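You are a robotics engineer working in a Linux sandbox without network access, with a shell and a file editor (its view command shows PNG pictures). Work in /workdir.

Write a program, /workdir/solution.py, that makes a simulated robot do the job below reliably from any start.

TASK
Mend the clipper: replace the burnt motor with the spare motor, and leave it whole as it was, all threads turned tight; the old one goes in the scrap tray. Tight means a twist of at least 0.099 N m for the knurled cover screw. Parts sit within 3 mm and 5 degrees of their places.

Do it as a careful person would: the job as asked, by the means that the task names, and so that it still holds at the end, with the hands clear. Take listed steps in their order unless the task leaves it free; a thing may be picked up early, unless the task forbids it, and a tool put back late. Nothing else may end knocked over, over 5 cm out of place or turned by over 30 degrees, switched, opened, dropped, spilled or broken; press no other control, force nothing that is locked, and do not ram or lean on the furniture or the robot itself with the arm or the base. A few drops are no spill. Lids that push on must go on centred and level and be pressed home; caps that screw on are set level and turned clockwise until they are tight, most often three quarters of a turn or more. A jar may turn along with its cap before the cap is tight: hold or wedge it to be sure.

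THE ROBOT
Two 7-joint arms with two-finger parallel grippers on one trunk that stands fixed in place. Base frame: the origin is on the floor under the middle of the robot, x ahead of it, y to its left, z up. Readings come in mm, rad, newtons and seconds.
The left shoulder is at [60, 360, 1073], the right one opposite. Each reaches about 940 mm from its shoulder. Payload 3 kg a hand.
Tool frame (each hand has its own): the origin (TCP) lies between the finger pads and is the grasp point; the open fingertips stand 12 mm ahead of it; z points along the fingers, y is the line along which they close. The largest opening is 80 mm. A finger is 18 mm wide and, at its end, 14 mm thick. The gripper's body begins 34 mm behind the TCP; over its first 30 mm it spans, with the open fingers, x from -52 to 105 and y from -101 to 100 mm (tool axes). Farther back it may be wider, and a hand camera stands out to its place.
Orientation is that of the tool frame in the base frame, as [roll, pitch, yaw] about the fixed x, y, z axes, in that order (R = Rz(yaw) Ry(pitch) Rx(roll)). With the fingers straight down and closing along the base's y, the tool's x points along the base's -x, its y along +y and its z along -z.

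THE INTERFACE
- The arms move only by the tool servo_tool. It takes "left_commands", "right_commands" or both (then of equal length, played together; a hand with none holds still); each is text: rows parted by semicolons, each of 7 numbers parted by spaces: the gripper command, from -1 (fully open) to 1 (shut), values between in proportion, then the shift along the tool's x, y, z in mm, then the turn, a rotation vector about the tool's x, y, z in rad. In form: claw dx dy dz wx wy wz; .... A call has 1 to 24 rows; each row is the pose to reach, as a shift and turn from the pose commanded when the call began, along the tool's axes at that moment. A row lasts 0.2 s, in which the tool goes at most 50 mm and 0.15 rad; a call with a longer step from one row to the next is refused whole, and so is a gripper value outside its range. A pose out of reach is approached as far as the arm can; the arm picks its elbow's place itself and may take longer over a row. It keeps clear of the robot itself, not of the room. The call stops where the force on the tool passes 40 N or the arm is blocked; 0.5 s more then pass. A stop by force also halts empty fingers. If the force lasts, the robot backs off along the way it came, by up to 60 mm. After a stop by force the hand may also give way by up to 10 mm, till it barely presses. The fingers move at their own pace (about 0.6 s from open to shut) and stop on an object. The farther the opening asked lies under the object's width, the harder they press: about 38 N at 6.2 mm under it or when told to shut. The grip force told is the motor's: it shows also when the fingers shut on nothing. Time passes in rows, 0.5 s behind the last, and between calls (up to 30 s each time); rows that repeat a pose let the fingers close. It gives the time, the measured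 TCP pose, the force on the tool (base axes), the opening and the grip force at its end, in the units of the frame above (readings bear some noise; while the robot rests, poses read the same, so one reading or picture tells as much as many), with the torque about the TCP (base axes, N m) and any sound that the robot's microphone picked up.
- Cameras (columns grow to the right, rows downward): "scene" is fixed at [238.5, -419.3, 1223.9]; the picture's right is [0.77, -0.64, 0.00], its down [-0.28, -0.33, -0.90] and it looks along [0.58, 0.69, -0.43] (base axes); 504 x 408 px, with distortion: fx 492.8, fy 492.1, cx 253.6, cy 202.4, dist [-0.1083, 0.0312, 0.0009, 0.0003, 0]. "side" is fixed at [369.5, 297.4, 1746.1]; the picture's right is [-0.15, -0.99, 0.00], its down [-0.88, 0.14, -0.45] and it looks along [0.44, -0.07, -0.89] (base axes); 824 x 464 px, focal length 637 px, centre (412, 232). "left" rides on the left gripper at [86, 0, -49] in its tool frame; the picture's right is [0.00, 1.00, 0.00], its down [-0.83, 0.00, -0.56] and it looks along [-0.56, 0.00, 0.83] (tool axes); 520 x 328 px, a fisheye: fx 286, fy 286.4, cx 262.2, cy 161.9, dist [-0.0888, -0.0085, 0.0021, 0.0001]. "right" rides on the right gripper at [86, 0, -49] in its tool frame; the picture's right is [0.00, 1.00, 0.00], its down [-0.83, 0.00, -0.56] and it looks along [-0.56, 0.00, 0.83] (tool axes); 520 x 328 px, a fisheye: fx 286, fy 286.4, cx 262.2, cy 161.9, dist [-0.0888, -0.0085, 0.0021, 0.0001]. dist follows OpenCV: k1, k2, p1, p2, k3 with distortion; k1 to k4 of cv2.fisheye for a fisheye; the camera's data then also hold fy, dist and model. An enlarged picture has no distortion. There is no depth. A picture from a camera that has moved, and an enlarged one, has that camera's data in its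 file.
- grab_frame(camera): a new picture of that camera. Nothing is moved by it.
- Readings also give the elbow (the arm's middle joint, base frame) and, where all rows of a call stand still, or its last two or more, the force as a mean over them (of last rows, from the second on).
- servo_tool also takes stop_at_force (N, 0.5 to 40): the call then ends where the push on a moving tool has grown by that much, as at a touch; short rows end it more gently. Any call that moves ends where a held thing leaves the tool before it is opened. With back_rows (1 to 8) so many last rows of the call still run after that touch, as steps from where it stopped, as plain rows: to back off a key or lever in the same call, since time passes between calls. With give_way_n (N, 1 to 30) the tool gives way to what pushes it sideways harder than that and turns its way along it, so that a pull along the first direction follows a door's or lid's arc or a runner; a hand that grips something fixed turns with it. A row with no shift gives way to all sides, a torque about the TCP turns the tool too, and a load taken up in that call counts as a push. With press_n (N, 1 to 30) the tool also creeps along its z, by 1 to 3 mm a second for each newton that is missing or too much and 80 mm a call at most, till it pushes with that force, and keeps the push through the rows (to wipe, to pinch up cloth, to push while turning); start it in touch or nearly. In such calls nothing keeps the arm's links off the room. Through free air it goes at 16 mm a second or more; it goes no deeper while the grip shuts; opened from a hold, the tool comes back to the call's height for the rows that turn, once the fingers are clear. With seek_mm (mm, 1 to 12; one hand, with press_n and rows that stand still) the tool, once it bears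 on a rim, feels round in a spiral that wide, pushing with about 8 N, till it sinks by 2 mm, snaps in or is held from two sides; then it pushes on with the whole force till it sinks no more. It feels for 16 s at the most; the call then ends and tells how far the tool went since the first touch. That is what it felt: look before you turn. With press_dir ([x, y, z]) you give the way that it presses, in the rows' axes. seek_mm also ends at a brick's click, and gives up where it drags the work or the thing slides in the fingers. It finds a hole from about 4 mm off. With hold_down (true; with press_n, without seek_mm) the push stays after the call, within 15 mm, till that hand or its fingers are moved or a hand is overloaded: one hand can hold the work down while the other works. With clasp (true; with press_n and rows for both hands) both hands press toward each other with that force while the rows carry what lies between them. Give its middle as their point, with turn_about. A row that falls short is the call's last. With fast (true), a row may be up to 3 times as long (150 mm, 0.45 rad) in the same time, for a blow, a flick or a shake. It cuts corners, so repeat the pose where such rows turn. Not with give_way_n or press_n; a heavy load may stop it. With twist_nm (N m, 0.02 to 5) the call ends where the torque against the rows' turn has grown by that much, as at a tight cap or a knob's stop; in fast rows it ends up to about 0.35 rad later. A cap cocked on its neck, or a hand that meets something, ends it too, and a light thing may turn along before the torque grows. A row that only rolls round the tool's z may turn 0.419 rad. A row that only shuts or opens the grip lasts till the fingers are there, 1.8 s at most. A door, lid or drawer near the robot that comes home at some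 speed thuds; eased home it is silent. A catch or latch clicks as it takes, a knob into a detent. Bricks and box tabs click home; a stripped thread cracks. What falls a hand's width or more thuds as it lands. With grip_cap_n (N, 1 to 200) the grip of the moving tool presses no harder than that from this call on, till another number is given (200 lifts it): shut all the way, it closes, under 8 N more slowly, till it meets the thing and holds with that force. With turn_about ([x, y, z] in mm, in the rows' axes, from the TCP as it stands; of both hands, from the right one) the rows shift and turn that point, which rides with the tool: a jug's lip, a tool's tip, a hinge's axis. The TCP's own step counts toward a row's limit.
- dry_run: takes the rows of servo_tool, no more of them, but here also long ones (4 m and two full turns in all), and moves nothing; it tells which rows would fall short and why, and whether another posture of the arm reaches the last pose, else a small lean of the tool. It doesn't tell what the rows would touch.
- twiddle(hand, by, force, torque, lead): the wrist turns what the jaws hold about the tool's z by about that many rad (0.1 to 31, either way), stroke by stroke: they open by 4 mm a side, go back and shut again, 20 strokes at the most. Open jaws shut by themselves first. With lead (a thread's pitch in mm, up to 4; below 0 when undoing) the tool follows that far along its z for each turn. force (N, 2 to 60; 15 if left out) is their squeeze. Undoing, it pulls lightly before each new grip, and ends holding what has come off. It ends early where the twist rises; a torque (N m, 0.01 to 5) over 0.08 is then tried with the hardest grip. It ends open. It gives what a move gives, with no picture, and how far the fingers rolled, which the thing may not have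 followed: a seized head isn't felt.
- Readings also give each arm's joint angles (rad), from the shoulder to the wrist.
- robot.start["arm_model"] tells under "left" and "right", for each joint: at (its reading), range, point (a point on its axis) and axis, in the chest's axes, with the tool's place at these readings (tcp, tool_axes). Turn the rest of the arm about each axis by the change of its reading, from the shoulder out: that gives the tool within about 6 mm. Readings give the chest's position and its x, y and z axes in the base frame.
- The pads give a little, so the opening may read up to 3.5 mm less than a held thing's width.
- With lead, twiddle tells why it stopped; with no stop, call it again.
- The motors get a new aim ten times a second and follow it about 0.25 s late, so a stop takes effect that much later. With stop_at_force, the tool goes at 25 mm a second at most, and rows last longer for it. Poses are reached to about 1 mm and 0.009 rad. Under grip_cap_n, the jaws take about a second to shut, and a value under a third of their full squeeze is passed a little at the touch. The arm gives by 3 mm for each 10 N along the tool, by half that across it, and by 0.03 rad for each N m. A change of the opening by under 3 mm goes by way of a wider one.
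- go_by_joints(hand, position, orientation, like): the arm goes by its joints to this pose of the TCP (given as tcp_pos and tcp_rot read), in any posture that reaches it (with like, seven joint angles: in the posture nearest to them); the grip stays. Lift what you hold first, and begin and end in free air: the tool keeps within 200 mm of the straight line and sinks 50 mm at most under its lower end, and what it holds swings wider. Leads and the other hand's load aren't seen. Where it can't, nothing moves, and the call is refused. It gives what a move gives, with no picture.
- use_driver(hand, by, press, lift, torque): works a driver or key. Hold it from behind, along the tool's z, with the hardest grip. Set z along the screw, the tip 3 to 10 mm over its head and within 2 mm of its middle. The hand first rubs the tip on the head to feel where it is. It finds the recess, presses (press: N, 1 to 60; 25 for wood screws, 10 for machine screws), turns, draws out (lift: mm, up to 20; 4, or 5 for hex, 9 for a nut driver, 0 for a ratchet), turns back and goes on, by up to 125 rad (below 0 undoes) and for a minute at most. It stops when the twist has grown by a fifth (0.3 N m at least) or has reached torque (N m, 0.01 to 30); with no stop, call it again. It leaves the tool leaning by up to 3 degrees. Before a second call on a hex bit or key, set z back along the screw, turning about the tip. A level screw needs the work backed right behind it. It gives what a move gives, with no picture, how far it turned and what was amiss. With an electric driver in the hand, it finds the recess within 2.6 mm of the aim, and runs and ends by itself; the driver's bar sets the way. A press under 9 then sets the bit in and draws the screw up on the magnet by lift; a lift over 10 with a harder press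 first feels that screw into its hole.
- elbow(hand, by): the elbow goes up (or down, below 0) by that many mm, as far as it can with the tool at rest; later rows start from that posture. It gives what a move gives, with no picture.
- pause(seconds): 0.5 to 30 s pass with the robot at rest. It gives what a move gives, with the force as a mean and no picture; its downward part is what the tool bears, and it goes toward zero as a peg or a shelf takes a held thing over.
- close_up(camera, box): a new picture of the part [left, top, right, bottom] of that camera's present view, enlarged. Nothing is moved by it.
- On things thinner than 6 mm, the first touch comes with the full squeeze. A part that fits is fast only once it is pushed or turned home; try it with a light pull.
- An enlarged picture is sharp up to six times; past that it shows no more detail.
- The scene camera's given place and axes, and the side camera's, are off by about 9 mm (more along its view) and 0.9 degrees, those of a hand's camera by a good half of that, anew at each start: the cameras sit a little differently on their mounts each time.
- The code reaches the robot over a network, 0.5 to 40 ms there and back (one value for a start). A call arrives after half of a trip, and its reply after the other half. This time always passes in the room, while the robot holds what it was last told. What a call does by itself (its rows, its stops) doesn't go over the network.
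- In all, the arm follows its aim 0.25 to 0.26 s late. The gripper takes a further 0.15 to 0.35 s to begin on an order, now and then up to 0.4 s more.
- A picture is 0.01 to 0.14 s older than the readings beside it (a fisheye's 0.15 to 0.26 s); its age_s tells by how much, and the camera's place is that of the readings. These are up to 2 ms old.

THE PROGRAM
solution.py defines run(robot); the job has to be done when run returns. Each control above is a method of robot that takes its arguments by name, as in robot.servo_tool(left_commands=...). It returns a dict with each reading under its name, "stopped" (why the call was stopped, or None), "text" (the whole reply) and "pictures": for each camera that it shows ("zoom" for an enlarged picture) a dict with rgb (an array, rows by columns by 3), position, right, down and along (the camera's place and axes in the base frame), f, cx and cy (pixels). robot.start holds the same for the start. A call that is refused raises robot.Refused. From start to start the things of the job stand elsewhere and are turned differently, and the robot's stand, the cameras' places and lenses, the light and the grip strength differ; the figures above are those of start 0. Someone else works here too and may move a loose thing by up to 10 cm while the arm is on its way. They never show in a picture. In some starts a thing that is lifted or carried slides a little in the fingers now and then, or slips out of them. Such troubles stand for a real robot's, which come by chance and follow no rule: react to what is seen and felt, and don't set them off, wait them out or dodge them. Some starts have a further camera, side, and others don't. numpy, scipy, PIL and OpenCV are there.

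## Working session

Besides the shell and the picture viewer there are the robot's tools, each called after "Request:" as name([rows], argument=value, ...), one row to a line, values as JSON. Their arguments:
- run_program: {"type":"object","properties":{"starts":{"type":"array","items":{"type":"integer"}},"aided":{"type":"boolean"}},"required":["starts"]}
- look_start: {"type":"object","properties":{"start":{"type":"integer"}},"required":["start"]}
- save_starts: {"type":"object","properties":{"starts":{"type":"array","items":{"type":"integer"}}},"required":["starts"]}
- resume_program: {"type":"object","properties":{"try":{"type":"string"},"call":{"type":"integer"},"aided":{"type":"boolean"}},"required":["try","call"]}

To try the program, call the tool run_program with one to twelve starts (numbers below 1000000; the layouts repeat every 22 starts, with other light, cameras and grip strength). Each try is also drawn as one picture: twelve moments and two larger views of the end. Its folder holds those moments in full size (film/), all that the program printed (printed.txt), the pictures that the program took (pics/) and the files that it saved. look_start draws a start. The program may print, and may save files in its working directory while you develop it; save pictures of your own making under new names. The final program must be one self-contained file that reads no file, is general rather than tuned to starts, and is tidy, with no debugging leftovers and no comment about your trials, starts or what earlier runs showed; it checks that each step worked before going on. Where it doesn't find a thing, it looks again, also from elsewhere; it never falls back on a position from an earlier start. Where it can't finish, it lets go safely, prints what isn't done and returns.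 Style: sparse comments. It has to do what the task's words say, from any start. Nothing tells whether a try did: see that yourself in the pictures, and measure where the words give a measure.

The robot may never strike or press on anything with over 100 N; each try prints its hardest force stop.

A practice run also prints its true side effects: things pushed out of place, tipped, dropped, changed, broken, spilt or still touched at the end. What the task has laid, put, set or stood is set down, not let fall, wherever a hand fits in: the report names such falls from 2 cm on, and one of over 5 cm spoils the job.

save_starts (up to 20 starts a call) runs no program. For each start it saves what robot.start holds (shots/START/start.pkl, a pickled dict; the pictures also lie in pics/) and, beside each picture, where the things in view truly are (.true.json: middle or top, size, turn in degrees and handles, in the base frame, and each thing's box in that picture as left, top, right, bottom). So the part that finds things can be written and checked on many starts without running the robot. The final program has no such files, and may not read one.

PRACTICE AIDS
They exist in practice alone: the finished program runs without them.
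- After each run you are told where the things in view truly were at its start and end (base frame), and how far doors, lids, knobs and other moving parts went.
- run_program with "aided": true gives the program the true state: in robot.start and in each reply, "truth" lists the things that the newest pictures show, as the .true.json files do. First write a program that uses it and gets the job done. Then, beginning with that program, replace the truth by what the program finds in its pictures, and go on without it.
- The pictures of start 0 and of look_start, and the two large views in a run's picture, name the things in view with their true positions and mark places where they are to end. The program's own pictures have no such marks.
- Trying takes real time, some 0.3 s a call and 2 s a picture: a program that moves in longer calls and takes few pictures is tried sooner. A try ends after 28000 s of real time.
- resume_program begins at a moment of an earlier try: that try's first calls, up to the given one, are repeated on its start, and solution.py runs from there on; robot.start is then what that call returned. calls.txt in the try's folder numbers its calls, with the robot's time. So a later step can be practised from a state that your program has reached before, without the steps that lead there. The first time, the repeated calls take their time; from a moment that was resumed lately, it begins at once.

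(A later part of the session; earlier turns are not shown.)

```bash
cd /workdir && cat src/3_parts.py src/4_arm.py
```

```text
# The things of the job. Each has x toward the comb and its origin under its middle.

# Colours: log(red / green) and log(blue / green) against those of the mat, and their spread.
MAT, STEEL, CREAM, BROWN = (0.0, 0.0, 0.07), (0.16, -0.14, 0.08), (0.24, -0.26, 0.13), (0.38, -0.3, 0.16)
BLUE, RED, BRASS, YELLOW = (-0.15, 0.26, 0.13), (0.88, -0.07, 0.33), (0.45, -0.85, 0.4), (0.39, -1.3, 0.45)


@dataclass
class Grip:
    """A way to take a part from above or, with a face, from any side."""
    axis: np.ndarray  # along which the fingers close
    point: tuple
    width: float
    play: float = 15  # how much wider the fingers open
    lift: float = 2  # how much higher they may take it
    roll: float = 0  # how far they may lean sideways, in degrees
    cost: float = 0
    face: tuple = None  # half the size of what the pads can bear on


class Part:
    """rests: its other ways to lie. turn: the least turn about z after which it looks the same."""

    def __init__(self, name, solids, grips=(), rests=(), turn=2 * np.pi):
        self.name, self.solids, self.grips, self.turn = name, solids, grips, turn
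        self.rests = [np.eye(3)] + [rot(np.array(r) * DEG) for r in rests]
        self.pts = np.vstack([s.pts for s in solids])
        self.lo, self.hi = self.pts.min(0), self.pts.max(0)
        self.middle, self.size = (self.lo + self.hi) / 2, max(self.hi - self.lo)
        self.boxes = [(s.lo, s.hi) for s in solids]
        self.skin = np.vstack([grid(*[np.linspace(a, b, int((b - a) / 9) + 2) for a, b in zip(*box)])
                               for box in self.boxes])

    def resting(self, R, x, y, floor):
        """The pose with orientation R and the middle over (x, y), lying on the height floor."""
        T = shifted(frame(R=R), (x, y, 0) - R @ self.middle)
        return shifted(T, Z * (floor - moved(T, self.pts)[:, 2].min()))


def block(x, y, z, colour=None, **options):
    return Solid(grid(x, y, z), colour, **options)


def ring(r, z, x=0.0, weight=1.0):
    return Solid(turned([(r, z - 0.02), (r, z + 0.02)]) + X * x, weight=weight, step=1)


def motor(can, cap):
    arc = np.linspace(-1, 1, 7) * np.arcsin(10 / 13.5)
    section = [(s * 13.5 * np.cos(a), 10 + 13.5 * np.sin(a)) for s in (1, -1) for a in arc]
    rods = [turned([(r, a), (r, b)], 12)[:, [2, 0, 1]] + Z * 10 for r, a, b in ((1, 19, 29), (3.9, 29, 37))]
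    return [Solid(np.array([(x, *p) for x in (-14, 19) for p in section]), can),
            Solid(np.array([(x, *p) for x in (-19, -14) for p in section]), cap),
            Solid(rods[0], weight=0.5), Solid(rods[1], BRASS)]


def cover_solids(at=(0, 0, 0)):
    shoulder = [(11 * (1 - np.cos(a)), 13.3 + 14.6 * np.sin(a)) for a in np.linspace(0, np.pi / 2, 7)]
    return [Solid(rounded(85, 22.8, 12.4, [(0, 0), *shoulder]) + at, RED, step=4),
            Solid(grid((30.1, 51.7), (-5.72, 5.72), (27.7, 29.25)) + at)]


def screw_head(at=(0, 0, 0)):
    return Solid(turned([(7.85, 11.1), (7.85, 20.1), (7.05, 20.9)]) + at, BRASS, step=1)


MOTOR_GRIPS = [Grip(Y, (0, 0, 15), 27, lift=4, roll=14), Grip(Y, (0, 0, 21), 27, play=10, roll=14, cost=10),
               Grip(X, (9, 0, 15), 56, lift=4, cost=24), Grip(Y, (0, 0, 10), 27, play=10, roll=40, face=(12, 0, 2)),
               Grip(X, (9, 0, 10), 56, play=10, face=(0, 3, 3)), Grip(Z, (0, 0, 10), 20, play=10, face=(12, 8, 0))]
MOTOR_RESTS = [(90, 0, 0), (-90, 0, 0), (0, -90, 0)]
BOX_RESTS = [(0, 90, 0), (90, 0, 0), (180, 0, 0)]

SCREW = Part('screw', [screw_head(), Solid(turned([(2, 0.5), (2, 11)], 12), step=1)],
             [Grip(Y, (0, 0, 24.5), 16, lift=0), Grip(Y, (0, 0, 15.8), 16, play=10, face=(1, 0, 4.5))],
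             [(0, 90, 0), (180, 0, 0)], turn=0)
COVER = Part('cover', cover_solids(),
             [*[Grip(Y, (x, 0, 17), 46, cost=abs(x) / 4) for x in (0, 20, 40)],
              Grip(Y, (0, 0, 8), 46, roll=15, face=(12, 0, 8)), Grip(Z, (0, 0, 14), 28, roll=15, face=(12, 12, 0))],
             [(90, 0, 0), (-90, 0, 0)])
CLAMP = Part('clamp', [block((-6.6, 6.6), (-17.3, 17.3), (20.8, 23.5), BLUE),
                       block((-6.6, 6.6), (-5.9, 5.9), (23.5, 31.7), BLUE),
                       *[block((-6.6, 6.6), (s * 14.4, s * 17.3), (0, 20.8), BLUE) for s in (1, -1)]],
             [Grip(Y, (0, 0, 24.5), 35), Grip(X, (0, 0, 33.2), 13.2, play=4, lift=0, cost=20),
              Grip(Y, (0, 0, 13), 35, play=10, face=(6, 0, 10)), Grip(X, (0, 0, 25), 13.2, play=10, face=(0, 9, 5)),
              Grip(Y, (0, 0, 27.7), 11.8, play=8, cost=10, face=(6, 0, 4))], BOX_RESTS, turn=np.pi)
YOKE = Part('yoke', [block((-6, 6), (-13, 13), (15, 24), CREAM),
                     *[block((-6, 6), (s * 4.5, s * 13), (0, 15), CREAM) for s in (1, -1)]],
            [Grip(Y, (0, 0, 22.5), 26), Grip(Y, (0, 0, 13), 26, play=10, face=(6, 0, 11)),
             Grip(X, (0, 0, 14), 12, play=10, face=(0, 12, 10))], BOX_RESTS, turn=np.pi)
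BURNT = Part('burnt motor', motor(BROWN, None), MOTOR_GRIPS, MOTOR_RESTS)
SPARE = Part('spare motor', motor(STEEL, STEEL), MOTOR_GRIPS, MOTOR_RESTS)
STAND = Part('screw stand', [Solid(turned([(14, 0), (14, 4)]), STEEL), Solid(turned([(8, 4), (8, 16)]), STEEL),
                             ring(3.9, 16.05)], turn=0)
TRAY = Part('scrap tray', [Solid(rounded(55, 45, 8, [(2, 0), (0, 22)]), YELLOW, step=3)], turn=np.pi)
TRAY.boxes = [(np.array(a), np.array(b)) for a, b in (
    ((-55, -45, 0), (55, 45, 4)), ((-55, -45, 0), (-49, 45, 22)), ((49, -45, 0), (55, 45, 22)),
    ((-55, -45, 0), (55, -39, 22)), ((-55, 39, 0), (55, 45, 22)))]

# The clipper's origin is on the mat, under the middle of the motor's can.
SEATS = {BURNT: (0, 0, 12), SPARE: (0, 0, 12), CLAMP: (0, 0, 12), YOKE: (33, 0, 12),
         COVER: (-15, 0, 21), SCREW: (-29, 0, 38)}
JIG = block((-114.3, 111.7), (-33.2, 33.2), (0, 6.5), step=4)
CLOSED = [screw_head(SEATS[SCREW]), *cover_solids(SEATS[COVER])]
BODY = Part('clipper', [Solid(turned([(4.95, 33.5), (4.95, 43.3)]) - X * 29, BRASS, step=1), ring(3.2, 43.35, -29),
                        Solid(rounded(85.2, 22.7, 11, [(4, 9), (0, 16), (0, 20.7)]) - X * 15, weight=0.6, step=3)])
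BODY.boxes = [(np.array(a), np.array(b)) for a, b in (
    ((-115, -34, 0), (112, 34, 15)), ((-101, -23, 0), (100, 23, 20.5)), ((-101, -20, 0), (-38, 20, 28)),
    ((48, -23, 0), (100, 23, 27)), ((-34, -5, 0), (-24, 5, 44)))]
PITCH, THREAD = 0.7, 4.3
CARD_LEAN, CARD_HEIGHT = 27 * DEG, 300


# Arms

SHOULDER = {'left': np.array([60., 360., 1073.]), 'right': np.array([60., -360., 1073.])}
WRIST_MIDDLE = {'left': -0.785, 'right': 0.785}
CAMERA = frame((86, 0, -49), np.array([[0, 1, 0], [-0.8272, 0, -0.5619], [-0.5619, 0, 0.8272]]).T)


def tool(p, yaw, pitch=0.0):
    """Fingers down, the camera behind the heading yaw. A pitch over 0 raises the camera."""
    return frame(p, rot(Z * yaw) @ DOWN @ rot(Y * pitch))


def aimed_at(p, yaw, pitch, distance):
    T = tool((0, 0, 0), yaw, pitch)
    return shifted(T, p - moved(T @ CAMERA, Z * distance))


def finger_solids(opening):
    return [Solid(np.vstack([grid((-10, 10), s * (opening / 2 + np.array([-0.5, 16])), (13, -10)),
                             grid((-12, 12), s * (opening / 2 + np.array([2, 32])), (-45,))]), weight=0)
            for s in (1, -1)]


def finger_points(opening):
    return np.vstack([grid((-9, 0, 9), s * (opening / 2 + np.array(y)), z)
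                      for s in (1, -1) for y, z in (((0, 7, 14), (12, 0, -12)), ((10, 26), (-22,)))])


HAND_POINTS = np.vstack([
    grid((-21, 0, 21), np.arange(-100, 101, 10), (-34,)),
    grid((-24, 24), np.arange(-100, 101, 20), (-70, -105)),
    grid((-52, -40, -28), (-20, 0, 20), (-46, -85)),
    grid((-60, 60), (-90, 0, 90), (-125, -200)),
    [(x, y, z) for x, z in ((76, -58), (97, -45), (110, -65), (90, -86)) for y in (-13, 0, 13)]])


class Arm:
    def __init__(self, robot, side):
        self.robot, self.side = robot, side
        self.reply, self.lens = robot.start, robot.start['pictures'][side]
        self.aim, self.opening = self.pose, 80.0
        self.part = self.grasp = self.grip = None
        self.mount, self.mat_hue, self.offsets = np.zeros(6), np.zeros(2), []

    def read(self, name):
        return self.reply[f'{self.side}_{name}']

    @property
    def pose(self):
        return frame(self.read('tcp_pos'), Rotation.from_euler('xyz', self.read('tcp_rot')).as_matrix())

    @property
    def width(self):
        return self.read('gripper_width')

    def points(self):
        """The hand and what it holds, in the tool's frame."""
        held = [moved(inv(self.grasp), self.part.skin)] if self.part else []
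        return np.vstack([HAND_POINTS, finger_points(self.width), *held])

    def split(self, T):
        """The tool's lean from the vertical, its yaw as the wrist can take it, and the wrist's share of that."""
        axis = np.cross(-Z, T[:3, 2])
        lean = axis * np.arctan2(norm(axis), -T[2, 2]) / max(norm(axis), 1e-9)
        out = T[:3, 3] - 207 * T[:3, 2] - SHOULDER[self.side]
        middle = np.arctan2(out[1], out[0]) + WRIST_MIDDLE[self.side]
        share = wrap(heading(rot(-lean) @ T[:3, :3] @ DOWN) - middle)
        return lean, middle + share, share

    def spare_reach(self, T):
        out = T[:3, 3] - 207 * T[:3, 2] - SHOULDER[self.side]
        across = out - T[:3, 2] * (out @ T[:3, 2])
        return 714 - norm(out - 88 * across / norm(across))

    def reaches(self, T):
        return self.spare_reach(T) > 0 and abs(self.split(T)[2]) < 2.7

    def line(self, A, B, step, turn=0.14):
        (lean0, yaw0, _), (lean1, yaw1, _) = self.split(A), self.split(B)
        n = int(max(gap(A, B)[0] / step, (abs(yaw1 - yaw0) + norm(lean1 - lean0)) / turn)) + 1
        return [frame(A[:3, 3] + t * (B - A)[:3, 3],
                      rot(lean0 + t * (lean1 - lean0)) @ rot(Z * (yaw0 + t * (yaw1 - yaw0))) @ DOWN)
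                for t in np.arange(1, n + 1) / n]

    def play(self, rows, **options):
        """Plays (opening, pose) rows in one call and tells why it stopped, if it did."""
        text = []
        for opening, T in rows:
            D = inv(self.aim) @ T
            text.append(' '.join(f'{v:.4f}' for v in (1 - opening / 40, *D[:3, 3], *rotvec(D))))
        self.reply = self.robot.servo_tool(**{f'{self.side}_commands': '; '.join(text)}, **options)
        self.opening, self.aim = rows[-1]
        off, turn = gap(self.aim, self.pose)
        if self.reply['stopped'] or off > 12 or turn > 0.12:
            self.aim = self.pose
        return self.reply['stopped']

    def follow(self, poses, step=45.0, **options):
        while poses:
            rows = [T for A, B in zip([self.aim, *poses], poses) for T in self.line(A, B, step)]
            why = self.play([(self.opening, T) for T in rows[:20]], **options)
            if why:
                return why
            poses = rows[20:]

    def go(self, T, step=30.0, **options):
        return self.follow([T, T], step, **options)

    def lower(self, T, force=3.0, step=2.0):
        """Goes toward T until something is touched."""
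        return self.follow([T], step, stop_at_force=force)

    def seek(self):
        """Feels round for the hole under what is held, and sinks into it."""
        self.play([(self.opening, self.aim)] * 2, press_n=6, seek_mm=4, press_dir=[float(v) for v in -self.aim[2, :3]])
        self.aim = self.pose

    def rise(self, height, step=15.0):
        return self.follow([shifted(self.aim, Z * height)], step)

    def settle(self, T, within=0.6):
        """Corrects the command until the measured pose is T."""
        for _ in range(6):
            now = self.pose
            d, w = (T - now)[:3, 3], rotvec(T[:3, :3] @ now[:3, :3].T)
            if norm(d * [1, 1, 0.5]) < within and norm(w) < 0.018 * within:
                break
            gain = 1 if norm(d) > 1.5 else 0.7
            if self.follow([frame(self.aim[:3, 3] + gain * d, rot(gain * w) @ self.aim[:3, :3])], 10):
                break
        self.aim = self.pose

    def jaws(self, opening):
        self.play([(opening, self.aim)] * 2)

    def rest(self, seconds=0.5):
        self.reply = self.robot.pause(seconds=seconds)

    def load(self):
        self.rest(1.0)
        return -self.read('mean force')[2]

    def photo(self, p=None, half=None):
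        """The whole picture, or an enlarged one of half mm around the point p."""
        self.rest()
        pose = self.pose
        eye = pose @ CAMERA @ correction(*self.mount)
        if p is None:
            pic = dict(self.robot.grab_frame(camera=self.side)['pictures'][self.side])
        else:
            size = np.array(self.lens['rgb'].shape[1::-1])
            h = min(half * self.lens['f'] / norm(p - eye[:3, 3]), size.min() / 2 - 1)
            centre = np.clip(project(self.lens, eye, p), h, size - h)
            reply = self.robot.close_up(camera=self.side, box=[float(v) for v in (*(centre - h), *(centre + h))])
            pic = dict(reply['pictures']['zoom'])
        # The camera's given place and the tool's reading differ by a steady offset.
        self.offsets.append(pic['position'] - (pose @ CAMERA)[:3, 3])
        pic['position'] = pic['position'] - np.median(self.offsets, axis=0)
        held = [(self.part.solids, pose @ inv(self.grasp))] if self.part else []
        return View(pic, self.mount, self.mat_hue, [(finger_solids(self.width), pose), *held])
```

```bash
cd /workdir && cat src/5_bench.py
```

```text
# What is known of the bench

CELL, VOXEL = 2.5, 3.0
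XS, YS = np.arange(350, 1100, CELL), np.arange(-620, 780, CELL)
PLAN = grid(XS, YS, [0]).reshape(len(XS), len(YS), 3)


def from_above(view, image, z):
    """An image of this view, laid onto the plan at the height z."""
    return sample(image, view.project(PLAN + Z * z))


def patches(mask, least):
    n, labels, stats, _ = cv2.connectedComponentsWithStats(mask.astype(np.uint8))
    order = np.argsort(-stats[:, cv2.CC_STAT_AREA])
    return [labels == i for i in order if i and stats[i, cv2.CC_STAT_AREA] * CELL ** 2 > least]


def cells(pts):
    i = np.round((pts[..., :2] - PLAN[0, 0, :2]) / CELL).astype(int)
    return tuple(np.moveaxis(np.clip(i, 0, np.array(PLAN.shape[:2]) - 1), -1, 0))


def learn_mat_hue(view):
    hue = view.hue[view.log.mean(2) > np.percentile(view.log, 25)]
    blueness = hue[:, 1] - hue[:, 0]
    view.mat_hue[:] = np.median(hue[blueness > np.percentile(blueness, 80)], axis=0)


def spot_clipper(view):
    """The best (score, pose) of the closed clipper among the red patches, at any likely bench height."""
    level, found = 780, [(0.0, None)]
    for patch in patches(from_above(view, view.likeness(RED), level) > 0.4, 3000)[:6]:
        pts = PLAN[patch] + Z * level
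        along = np.linalg.svd(pts - pts.mean(0), full_matrices=False)[2][0]
        ray, yaw = pts.mean(0) - view.eye, np.arctan2(along[1], along[0])
        poses = [flat(*(view.eye + ray * (z + 35 - view.eye[2]) / ray[2] - Z * 35), yaw + back + turn) @ frame(X * 15)
                 for z in range(620, 870, 15) for back in (0, np.pi) for turn in (-0.06, 0, 0.06)]
        found += search([view], [*CLOSED, JIG], poses, 12, 3)[:1]
    return max(found, key=lambda f: f[0])


def calibrate(views, T, play):
    """Fits the camera's mount to its views of the closed clipper, whose x, y, z and yaw have that much play.
    Returns (score, pose)."""
    mount, marks = views[0].mount, np.array([(-29, 0, 59), (36.7, 0, 50), (15, 0, 50)])
    spread = np.array([4, 4, 4, 0.7, 0.7, 0.7, *play])
    sights = []
    for view in views:
        _, B = match([view], [*CLOSED, JIG], [T], 14, 1.25, keep=1)
        sights.append(view.project(moved(B, marks)))

    def pose(x):
        mount[:] = x[:6]
        return nudged(T, [*x[6:9], 0, 0, x[9]])

    def misfit(x):
        pts = moved(pose(x), marks)
        return np.concatenate([(v.project(pts) - uv).ravel() / v.scale(pts[0]) / 0.5
                               for v, uv in zip(views, sights)] + [x / spread])

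    first = least_squares(misfit, np.r_[mount, np.zeros(4)], loss='soft_l1', f_scale=2).x

    def items(x):
        B = pose(first + x)
        return [(v, CLOSED[::2], B, [(CLOSED[1:2], B)]) for v in views]

    x, score = fit(items, spread, (1, 0.6, 0.4, 0.25, 0.25))
    return score, pose(first + x)


def lattice(lo, hi):
    return np.stack(np.meshgrid(*map(np.arange, lo, hi, [VOXEL] * 3), indexing='ij'), -1)


def coloured(views, colour, space):
    """How well all views show a colour at each point of a lattice."""
    like = [0.1 + sample(view.likeness(colour), view.project(space.reshape(len(space), -1, 3))) for view in views]
    return (np.prod(like, 0) ** (1 / len(views))).reshape(space.shape[:3])


def coloured_spots(views, part, lo, hi):
    """The few points in a box round which all views show the part's colour."""
    space, found = lattice(lo, hi), []
    like = uniform_filter(coloured(views, part.solids[0].colour, space), int(np.median(part.hi - part.lo) / VOXEL / 1.3))
    while like.max() > 0.25 and len(found) < 3:
        found.append(space.reshape(-1, 3)[like.argmax()])
        like[norm(space - found[-1], axis=3) < 30] = 0
    return found


def tumbled(views, part, p, others):
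    """The best (score, pose) of a part that may lie at any angle near p. Colours narrow the choice, edges settle it."""
    space, turn = lattice(p - 24 - part.size / 2, p + 24 + part.size / 2), 20 * DEG
    strides = np.array(space.strides[:3]) // space.strides[2]
    pieces = [(s.inner - part.middle, coloured(views, s.colour, space)) for s in part.solids if s.colour]
    core = uniform_filter(pieces[0][1], 5) * (abs(space - p) < 24).all(3)
    spots, rough = np.argsort(-core, axis=None)[:2000], []
    for lean in np.arange(0, 3.2 if part.size < 50 else 1.5, turn):
        for yaw, spin in grid(np.linspace(0, 2 * np.pi, int(17 * np.sin(lean)) + 1, endpoint=False),
                              np.arange(0, max(part.turn, 0.1), turn)):
            R = rot(Z * yaw) @ rot(Y * lean) @ rot(Z * spin)
            score = np.prod([like.take(spots[:, None] + np.round(pts @ R.T / VOXEL).astype(int) @ strides, mode='clip').mean(1)
                             for pts, like in pieces], 0)
            rough.append((score.max(), frame(space.reshape(-1, 3)[spots[score.argmax()]], R) @ frame(-part.middle)))
    rough.sort(key=lambda f: -f[0])
    best = search(views, part.solids, [T for _, T in rough[:250]], 6, 3, others, (X, Y, Z))[:15]
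    poses = [nudged(T, [0, 0, 0, *w], part.middle) for _, T in best for w in grid(*[(-6, 0, 6)] * 3)]
    return match(views, part.solids, poses, 2, 2, others, (X, Y, Z), (X, Y, Z), 8, part.middle)


def distance(pts, boxes):
    return np.min([np.maximum(lo - pts, pts - hi).max(-1).min(-1) for lo, hi in boxes], axis=0)


class Bench:
    def __init__(self):
        self.z, self.poses, self.card, self.mat = None, {}, [], None

    def chart(self, views):
        """Maps the free mat and the instruction card."""
        self.mat = np.zeros(PLAN.shape[:2], bool)
        for view in views:
            self.mat |= from_above(view, view.likeness(MAT), self.z) > 0.4
        self.mat = cv2.morphologyEx(self.mat.astype(np.uint8), cv2.MORPH_CLOSE, np.ones((3, 3))) > 0
        self.mat = np.any(patches(self.mat, 20000), axis=0)
        self.card, view = [], views[0]
        covered = self.in_sight(view) & (from_above(view, view.likeness(MAT) + view.likeness(YELLOW), self.z) < 0.4)
        card = sum(patches(cv2.morphologyEx(covered.astype(np.uint8), cv2.MORPH_OPEN, np.ones((15, 15))), 4000),
                   np.zeros(self.mat.shape)) > 0
        first = card.argmax(0)
        on_mat = card.any(0) & self.mat[first - 6, np.arange(len(YS))]
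        if on_mat.sum() > 40:
            x, y = XS[first[on_mat]], YS[on_mat]
            slope = max(np.arange(-0.4, 0.4, 0.005), key=lambda k: (abs(x - k * y - np.median(x - k * y)) < 2).sum())
            foot = flat(np.median(x - slope * y), 0, self.z, -np.arctan(slope))
            pts = moved(inv(foot), PLAN[card])
            side = pts[abs(pts[:, 0] - 40) < 50, 1]
            box = np.array([0, side.min() - 2 * CELL, -100]), np.array([300, side.max() + 2 * CELL, CARD_HEIGHT])
            self.card = [([box], foot @ frame(R=rot(Y * CARD_LEAN)))]

    def things(self, skip):
        return [(part.boxes, T) for part, T in self.poses.items() if part not in skip] + self.card

    def clearance(self, pts, skip=()):
        """How far a set of points, or each of several sets, stays from the mat and all things."""
        gaps = [distance(moved(inv(T), pts), boxes) for boxes, T in self.things(skip)]
        return np.min([pts[..., 2].min(-1) - self.z, *gaps], axis=0)

    def room(self, skip):
        """For each cell of the plan, the distance to the nearest thing or the mat's edge."""
        free = self.mat.astype(np.uint8)
        for part, T in self.poses.items():
            if part is not skip:
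                corners = moved(T, np.vstack([grid(*zip(*box)) for box in part.boxes]))
                cv2.fillConvexPoly(free, cv2.convexHull(np.column_stack(cells(corners)[::-1]).astype(np.int32)), 0)
        return cv2.distanceTransform(free, cv2.DIST_L2, 5) * CELL

    def around(self, part, p):
        """The things that may hide this part at p."""
        return [(other.solids[:1] if other is BODY else other.solids, T) for other, T in self.poses.items()
                if other not in (part, TRAY) and norm(p - T[:3, 3]) < 60 + (other.size + part.size) / 2]

    def in_tray(self, p):
        return TRAY in self.poses and (abs(moved(inv(self.poses[TRAY]), p)) < (46, 36, 26)).all()

    def recheck(self, view, part, span=24):
        """Looks for a part near its known pose and notes where it is."""
        T = self.poses[part]
        turns = [nudged(T, [0, 0, 0, 0, 0, a], part.middle) for a in ((0,) if part.turn == 0 or span < 8 else (-6, 0, 6))]
        score, T = match([view], part.solids, turns, span, 1 if span < 8 else 2, self.around(part, T[:3, 3]), keep=2,
                         about=part.middle)
        if score > 0.42:
            self.poses[part] = T
        return score > 0.42

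    def refit_clipper(self, views):
        """Notes how the open clipper lies in its jig. The parts that sit in it go along."""
        was = self.poses[BODY]
        others = self.around(BODY, was[:3, 3])
        first = match(views[:1], BODY.solids, [was], 6, 1, others)[1]

        def pose(x):
            return nudged(first, [*x[:3], 0, 0, x[3]])

        x, score = fit(lambda x: [(v, BODY.solids, pose(x), others) for v in views], (3, 3, 1, 3), (1.5, 1, 0.6, 0.35, 0.25))
        if score > 0.45:
            change = pose(x * (1, 1, 0, 1)) @ inv(was)
            self.poses.update({part: change @ T for part, T in self.poses.items() if self.fitted(part)})
        return score > 0.45

    def fitted(self, part):
        """Whether the part lies in the clipper or on it."""
        return (abs(moved(inv(self.poses[BODY]) @ self.poses[part], part.middle)[:2]) < (110, 30)).all()

    def any_way(self, part, p):
        """The poses in which a part may lie flat at p."""
        floor = self.z + 4 * self.in_tray(p)
        return [part.resting(rot(Z * yaw) @ R, *p[:2], floor) for i, R in enumerate(part.rests)
                for yaw in np.arange(0, max(2 * np.pi if i else part.turn, 0.1), min(9 / part.size, 0.18))]

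    def identify(self, views, part, p, any_angle):
        """Looks for a part near p, lying flat or in its seat or, if asked, at any angle. Notes where it is."""
        others, homes = self.around(part, p), [self.poses[BODY] @ frame(SEATS[part])] if part in SEATS else []
        if part is SCREW:
            homes += [shifted(homes[0], Z * THREAD), shifted(self.poses[STAND], Z * 6)]
        guesses = self.any_way(part, p) + [T for T in homes if norm(moved(T, part.middle) - p) < 30]
        score, T = match(views, part.solids, guesses, 20, 2, others, keep=5, about=part.middle)
        if score < 0.68 and any_angle:
            other, odd = tumbled(views, part, p, others)
            score, T = (other, odd) if other > score + 0.04 else (score, T)
        if score > (0.5 if any_angle or not part.grips else 0.68):
            self.poses[part] = T
        return part in self.poses

    def in_sight(self, view):
        """The cells of the plan in which this view shows bare mat or tray, as far as is known."""
        table = np.zeros(self.mat.shape, np.uint8)
        cv2.fillConvexPoly(table, np.int32(cv2.boxPoints(cv2.minAreaRect(cv2.findNonZero(np.uint8(self.mat))))), 1)
        seen = (table > 0) & view.inside(view.project(PLAN + Z * self.z))
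        things = [([block(*zip(lo, hi), weight=0) for lo, hi in boxes], T) for boxes, T in self.things([TRAY])]
        seen[seen] = unhidden(PLAN[seen] + Z * self.z, view.eye, things + view.hidden_by)
        return cv2.erode(seen.astype(np.uint8), np.ones((3, 3))) > 0

    def candidates(self, view, part):
        """Places that show this part's colour and shape, the likeliest first."""
        like = from_above(view, view.likeness(part.solids[0].colour), self.z) * self.in_sight(view)
        blur = 0.4 * np.sqrt(np.prod(part.hi[:2] - part.lo[:2])) / CELL
        (xx, xy), (_, yy) = map(np.gradient, np.gradient(cv2.GaussianBlur(like, (0, 0), blur)))
        peak = -((xx + yy) / 2 + np.hypot((xx - yy) / 2, xy)) * blur ** 2
        found = []
        while len(found) < 3 and peak.max() > 0.015:
            p, strength = PLAN.reshape(-1, 3)[peak.argmax()], peak.max()
            for _ in range(3):
                near = norm(PLAN - p, axis=2) < part.size / 2 + 10
                p = np.average(PLAN[near], 0, like[near] + 1e-6)
            peak[near] = peak.flat[peak.argmax()] = 0
            ray = view.eye - p - Z * self.z
            p = p + Z * self.z + ray / ray[2] * part.middle[2]
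            poses = [part.resting(rot(Z * yaw), *p[:2], self.z) for yaw in np.arange(0, max(part.turn, 0.1), 0.26)]
            found.append((strength * search([view], part.solids, poses, 12, 3)[0][0], p))
        return [p for _, p in sorted(found, key=lambda f: -f[0])]
```

```bash
cd /workdir && sed -n 1,330p src/6_job.py
```

```text
# The job

PARKED = {'left': tool((450, 420, 1060), 0), 'right': tool((450, -420, 1060), 0)}
OVERVIEWS = [tool((x, y, 1080), yaw * DEG) for x, y, yaw in ((520, 250, 0), (520, -80, 0), (480, 80, 35), (480, 80, -35))]
HOVER, LIFTED_CLIPPER, TIGHT, AWKWARD = 55, 1.2, 0.14, 40
FINGERTIP = 12.3
MOTOR_GAP = 2  # the fingers meet the clipper's rim with the motor this far above its seat
TRIALS = [(0, 0), (1.2, 0), (-1.2, 0), (0, 1.2), (0, -1.2), (2.4, 0), (-2.4, 0), (0, 0)]


def from_the_top(part, grip):
    yaws = np.arange(0, 360, 180 if part.turn else 30) + 90 * grip.axis[0]
    rolls, lifts = np.unique(np.linspace(-grip.roll, grip.roll, 5)), np.unique(np.linspace(0, grip.lift, 3))
    for yaw, pitch, roll, lift in grid(yaws, range(-40, 60, 10), rolls, lifts):
        lean = nudged(np.eye(4), [0, 0, 0, 50 * roll * DEG, 0, 0], part.middle)
        yield abs(pitch) / 2 + abs(roll) + 2 * lift, lean @ tool(grip.point + Z * lift, yaw * DEG, pitch * DEG)


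def from_any_side(part, grip):
    face = grid(*[np.linspace(-h, h, 7) if h else [0] for h in grip.face])
    rolls = np.unique(np.linspace(-grip.roll, grip.roll, 5))
    for y, angle, roll in itertools.product((grip.axis, -grip.axis), range(0, 360, 10), rolls):
        z = rot(y * angle * DEG) @ np.roll(y, 1)
        R = rot(X * roll * DEG) @ np.array([np.cross(y, z), y, z]).T
        for back, aside in grid(range(0, 19, 3), (-5, 0, 5)):
            cover = (abs(face @ R + (aside, 0, back)) < (8.5, 20, 11)).all(1).mean()
            if cover > 0.2:
                yield (60 - 35 * cover + abs(roll) / 4 + abs(aside) + back / 2,
                       frame(grip.point - R @ (aside, 0, back), R))


@functools.cache
def grasps(part):
    """(cost, the tool's pose in the part's frame, grip), the plainest first."""
    found = [(grip.cost + cost, grasp, grip) for grip in part.grips
             for cost, grasp in (from_any_side if grip.face else from_the_top)(part, grip)
             if distance(moved(grasp, HAND_POINTS), part.boxes) > 5]
    return sorted(found, key=lambda f: f[0])


class Job:
    def __init__(self, robot):
        self.robot, self.bench = robot, Bench()
        self.left, self.right = self.arms = Arm(robot, 'left'), Arm(robot, 'right')
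        self.spoilt = []  # tool poses at which something went wrong

    # Getting about

    def margin(self, arm, poses, floor=0):
        """The hand's least distance from all things and from a level floor mm over the mat."""
        if self.bench.z is None:
            return np.inf
        pts = arm.points()
        pts = np.array([moved(T, pts) for T in poses])
        return min(self.bench.clearance(pts).min(), pts[..., 2].min() - self.bench.z - floor)

    def park(self, arm):
        if gap(arm.pose, PARKED[arm.side])[0] > 20:
            self.cross(arm, PARKED[arm.side])

    def travel(self, arm, goal):
        self.park(self.right if arm is self.left else self.left)
        self.cross(arm, goal)

    def cross(self, arm, goal):
        """Goes up, over and down, as low as keeps the hand and its load clear of everything."""
        start = arm.aim = arm.pose
        for height in np.arange(min(start[2, 3], goal[2, 3]), 1150, 5):
            A, B = (shifted(T, Z * max(height - T[2, 3], 0)) for T in (start, goal))
            if self.margin(arm, [A, *arm.line(A, B, 12)], 20) > 14:
                break
        why = arm.follow([A, A, B, B, goal], 22 if arm.part else 45)
        self.check_hold(arm)
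        if why:
            raise Setback(f'the {arm.side} arm was stopped on its way: {why}')

    def look(self, arm, p, half, distance, yaw=0, pitch=0):
        """A picture of p from about the given side, leaning as much as reach demands."""
        axis = np.cross(p - SHOULDER[arm.side], Z)
        for lean, more in grid(range(0, 56, 7), (0, 40, 80)):
            T = frame(p, rot(axis / norm(axis) * lean * DEG)) @ aimed_at(0 * Z, yaw * DEG, pitch * DEG, distance + more)
            if arm.reaches(T) and arm.spare_reach(T) > 10 and self.margin(arm, [T]) > 18:
                self.travel(arm, T)
                return arm.photo(p, half) if half else arm.photo()

    def look_round(self, p, half, distance):
        """Yields pictures of p from one side after another."""
        sides = (0, 0), (-90, 15), (-150, 0), (70, 10)
        return filter(None, (self.look(self.left, p, half, distance, *side) for side in sides))

    # Finding things

    def overview(self, T):
        self.travel(self.left, T)
        return self.left.photo()

    def survey(self):
        bench, views, best = self.bench, [], (0.0, None)
        for T in OVERVIEWS:
            views.append(self.overview(T))
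            if len(views) == 1:
                learn_mat_hue(views[0])
            best = max(best, spot_clipper(views[-1]), key=lambda f: f[0])
            if len(views) > 1 and best[0] > 0.45:
                break
        if best[0] < 0.3:
            raise Stuck('the clipper was not found')
        self.place_clipper(best[1], views)
        close = []
        for side in ((250, 0, 0), (140, 60, 0), (170, 0, -20), (140, -90, 22), (210, -90, -10), (160, -160, 0)):
            self.place_clipper(self.learn_camera(self.left, side, close, (30, 30, 30, 30))[1], views)
        level = shifted(bench.poses[BODY], Z * (self.feel_mat() - bench.z))
        score, body = calibrate(close, level, (30, 30, 0.05, 30))
        if score < 0.4:
            raise Stuck('the left camera does not show the clipper well enough')
        self.place_clipper(body, views)
        for part in (STAND, SPARE, TRAY):
            self.hunt(part, views)
        close = []
        for side in ((300, 60, -12), (260, 0, -12), (280, 110, -5), (170, 50, 0)):
            score, _ = self.learn_camera(self.right, side, close, (0.1, 0.1, 0.1, 0.1))
        if score < 0.4:
            raise Stuck('the right camera does not show the clipper well enough')

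    def place_clipper(self, T, views):
        self.bench.z = T[2, 3]
        self.bench.poses.update({BODY: T, **{part: T @ frame(SEATS[part]) for part in (COVER, SCREW)}})
        self.bench.chart(views)

    def learn_camera(self, arm, side, views, play):
        """Adds a picture of the closed clipper to the views and calibrates the hand's camera on them."""
        body = self.bench.poses[BODY]
        view = self.look(arm, moved(body, (-2, 0, 52)), 55, *side)
        if view:
            views.append(view)
            if not arm.mat_hue.any():
                learn_mat_hue(arm.photo())
        return calibrate(views, body, play) if views else (0.0, body)

    def feel_mat(self):
        """The mat's height by the touch of the fingertips."""
        bench, arm = self.bench, self.left
        far = norm(PLAN - bench.poses[BODY][:3, 3] * (1, 1, 0) - (-90, 150, 0), axis=2)
        spot = PLAN.reshape(-1, 3)[np.argmax(np.minimum(bench.room(None), 60) - far / 10)] + Z * (bench.z + FINGERTIP)
        arm.opening = 26
        self.travel(arm, tool(spot + Z * HOVER, heading(bench.poses[BODY])))
        T = tool(spot + Z * 9, heading(bench.poses[BODY]))
        arm.lower(T, 4, 4) or arm.settle(T, 0.5)
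        touched = arm.lower(shifted(T, -Z * 18), 3, 1)
        height = arm.pose[2, 3] - FINGERTIP
        arm.rise(HOVER)
        if not touched or abs(height - bench.z) > 6:
            raise Setback('the mat is not felt where it was seen')
        return height

    def hunt(self, part, views=()):
        """Finds a part whose place is not known: on the mat, in the tray, on the clipper or in its stand."""
        bench, tried = self.bench, []
        last = bench.poses.pop(part, None)

        def near(p):
            if sum(norm(p - q) < 20 for q in tried) < 2:
                tried.append(p)
                sides = self.look_round(p, part.size / 2 + 25, 130 + part.size)
                close = list(itertools.islice(sides, 2))
                return close and (bench.identify(close, part, p, False)
                                  or part.grips and bench.identify(close + list(sides), part, p, True))

        def on_bench(view):
            return view and any(map(near, bench.candidates(view, part)[:2]))

        def at_work():
            body = bench.poses[BODY]
            p, reach = moved(body, (0, 0, 32)), abs(body[:3, :3]) @ (125, 60, 25)
            wide = list(itertools.islice(self.look_round(p, 115, 220), 3))
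            homes = [bench.poses[STAND][:3, 3] + Z * 16, moved(body, SEATS[SCREW]) + Z * 12] if part is SCREW else []
            return wide and any(map(near, homes + coloured_spots(wide, part, p - reach, p + reach)))

        if not (any(map(on_bench, views))
                or last is not None and on_bench(self.look(self.left, np.r_[last[:2, 3], bench.z], None, 260))
                or last is not None and part.grips and at_work()
                or any(on_bench(self.overview(T)) for T in OVERVIEWS)):
            raise Stuck(f'the {part.name} was not found')
        if last is not None and part.turn == np.pi:
            T = bench.poses[part]
            bench.poses[part] = min(T, T @ frame(R=rot(Z * np.pi)), key=lambda T: gap(T, last)[1])

    def inspect(self):
        """Looks at the open clipper from its side and from its end."""
        for sides in (((0, 5), (-90, 10)), ((40, 0), (-60, -10))):
            p = moved(self.bench.poses[BODY], (-15, 0, 25))
            views = [view for side in sides if (view := self.look(self.left, p, 90, 175, *side))]
            if views and self.bench.refit_clipper(views):
                return
        raise Stuck('the open clipper is not seen where it was')

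    # Places: lists of (cost, pose), the best first

    def seat(self, part):
        T = self.bench.poses[BODY] @ frame(SEATS[part])
        return self.alike(part, shifted(T, Z * {SCREW: THREAD, SPARE: MOTOR_GAP}.get(part, 0)))

    def stand(self, part):
        return self.alike(part, shifted(self.bench.poses[STAND], Z * 6))

    @staticmethod
    def alike(part, T):
        return [(0, T @ frame(R=rot(Z * yaw * DEG))) for yaw in range(0, 360, 360 if part.turn else 15)]

    def tray(self, part):
        found, tray = [], self.bench.poses[TRAY]
        for extra, R in ((0, np.eye(3)), (25, self.where(part)[:3, :3])):
            for x, y, yaw in grid((-14, 0, 14), (-10, 0, 10), range(0, 360, 15)):
                T = part.resting(rot(Z * yaw * DEG) @ R, x, y, 4)
                if (abs(moved(T, part.pts)[:, :2]) < (44, 34)).all():
                    found.append((extra + np.hypot(x, y) / 2, tray @ T))
        return sorted(found, key=lambda f: f[0])

    def on_mat(self, part, near, arm, ways):
        """Free places round the point near, from which that arm can take the part again."""
        bench, found = self.bench, []
        room = bench.room(part)
        spots = PLAN[::6, ::6][room[::6, ::6] > 30]
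        far = norm((spots - near)[:, :2], axis=1) / 15
        far += np.maximum(norm((spots - SHOULDER[arm.side])[:, :2], axis=1) - 760, 0)
        for (extra, R), turn in itertools.product(ways, range(-150, 181, 30)):
            T = part.resting(rot(Z * (heading(bench.poses[BODY]) + turn * DEG)) @ R, 0, 0, bench.z)
            free = room[cells(spots[:, None] + moved(T, part.skin))].min(1)
            cost = far + np.maximum(42 - free, 0) / 2 + np.where(free > 22, 0, np.inf)
            # A part that lies on its side is easiest to right with its top toward the robot.
            cost += extra + (20 * T[0, 2] if extra else abs(turn) / 15)
            found += [(cost[i], shifted(T, spots[i])) for i in np.argsort(cost)[:3 if extra else 20]]
        return sorted((f for f in found if f[0] < np.inf), key=lambda f: f[0])

    def mat(self, part):
        return self.on_mat(part, self.bench.poses[BODY][:3, 3] + (-90, 210, 0), self.left, [(0, np.eye(3))])

    def between(self, part):
        """Places where a part can wait for another grasp or the other hand: upright, else on a side, else anyhow."""
        poses = self.bench.poses
        taker = self.right if part is BURNT and poses[TRAY][1, 3] < 0 else self.left
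        ways = [(100 * tilt(R), R) for R in part.rests[part is SCREW:]] + [(400, self.where(part)[:3, :3])]
        return self.on_mat(part, poses[BODY][:3, 3] * (1, 0, 0) - (100, 0, 0), taker, ways)

    # Planning

    @property
    def holder(self):
        return next((arm for arm in self.arms if arm.part), None)

    def where(self, part):
        return self.holder.pose @ inv(self.holder.grasp) if self.holder else self.bench.poses[part]

    def effort(self, arm, part, T, grip):
        """How awkward the tool pose T is for taking or leaving the part."""
        if T[2, 2] > -0.45 or moved(T, finger_points(grip.width))[:, 2].min() < self.bench.z + 1.8:
            return np.inf
        if not (arm.reaches(T) and arm.reaches(shifted(T, Z * 40)) and arm.reaches(T @ frame(-Z * HOVER))):
            return np.inf
        fingers = self.bench.clearance(moved(T, finger_points(grip.width + grip.play)), [part])
        hand = self.bench.clearance(moved(T, HAND_POINTS), [part])
        if fingers < 0 or hand < 0:
            return np.inf
        failures = sum(off < 25 and turn < 0.25 for off, turn in (gap(T, S) for S in self.spoilt))
        return (3 * max(10 - hand, 0) + max(15 - arm.spare_reach(T), 0) + 2 * abs(arm.split(T)[2])
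                + 20 * (1 + T[2, 2]) + 15 * failures)

    def plan(self, part, goals, arms):
        """The cheapest (arm, grasp, grip, goal) that takes the part to one of the goals, and its cost."""
        best, least, holder = None, np.inf, self.holder
        ups = np.array([goal[2, :3] for _, goal in goals]).reshape(-1, 3)
        for arm in arms:
            options = [(0, arm.grasp, arm.grip)] if arm is holder else [] if holder else grasps(part)
            for cost, grasp, grip in options:
                cost += 10 * (arm is self.right)
                if cost < least and not holder:
                    cost += self.effort(arm, part, self.bench.poses[part] @ grasp, grip)
                for i in np.flatnonzero(ups @ grasp[:3, 2] < -0.45) if cost < least else ():
                    extra, goal = goals[i]
                    if cost + extra >= least:
                        break
                    total = cost + extra + self.effort(arm, part, goal @ grasp, grip)
                    if total < least:
                        best, least = (arm, grasp, grip, goal), total
        return best, least

    def next_carry(self, part, place, detour):
        """The place to go to next, and the plan for it. detour is what a stop on the mat is reckoned to cost."""
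        free = [self.left] if not self.holder and self.bench.fitted(part) else self.arms
        plan, cost = self.plan(part, place(part), free if place == self.tray else [self.left])
        if cost > 2 * detour:
            other, first = self.plan(part, self.between(part), free)
            if first + detour < cost:
                return self.between, other
        if not plan:
            raise Stuck(f'no way to carry the {part.name} was found')
        return place, plan

    def bring(self, part, place):
        """Takes a part to a place, by way of the mat if one grasp will not do, and tries afresh after setbacks."""
        bench, detour = self.bench, AWKWARD / 2
        self.spoilt = []
        for _ in range(14):
            try:
                if part not in bench.poses and not self.holder:
                    self.hunt(part)
                if place == self.tray and not self.holder and bench.in_tray(moved(bench.poses[part], part.middle)):
                    return
                way, (arm, grasp, grip, goal) = self.next_carry(part, place, detour)
                if not arm.part:
                    self.pick(arm, part, grasp, grip)
                self.put(arm, goal, way)
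                if way == place:
                    return
                detour += AWKWARD
            except Misfit as setback:
                print(f'{part.name}: {setback}')
                detour = -1000
            except Setback as setback:
                print(f'{part.name}: {setback}')
            if detour < 0 and not self.holder:
                detour = 2 * AWKWARD
                if place == self.seat:
                    self.inspect()
        raise Stuck(f'the {part.name} could not be put in its place')

    # Taking and leaving

    def check_hold(self, arm):
        if arm.part and arm.width < arm.grip.width - 7:
```

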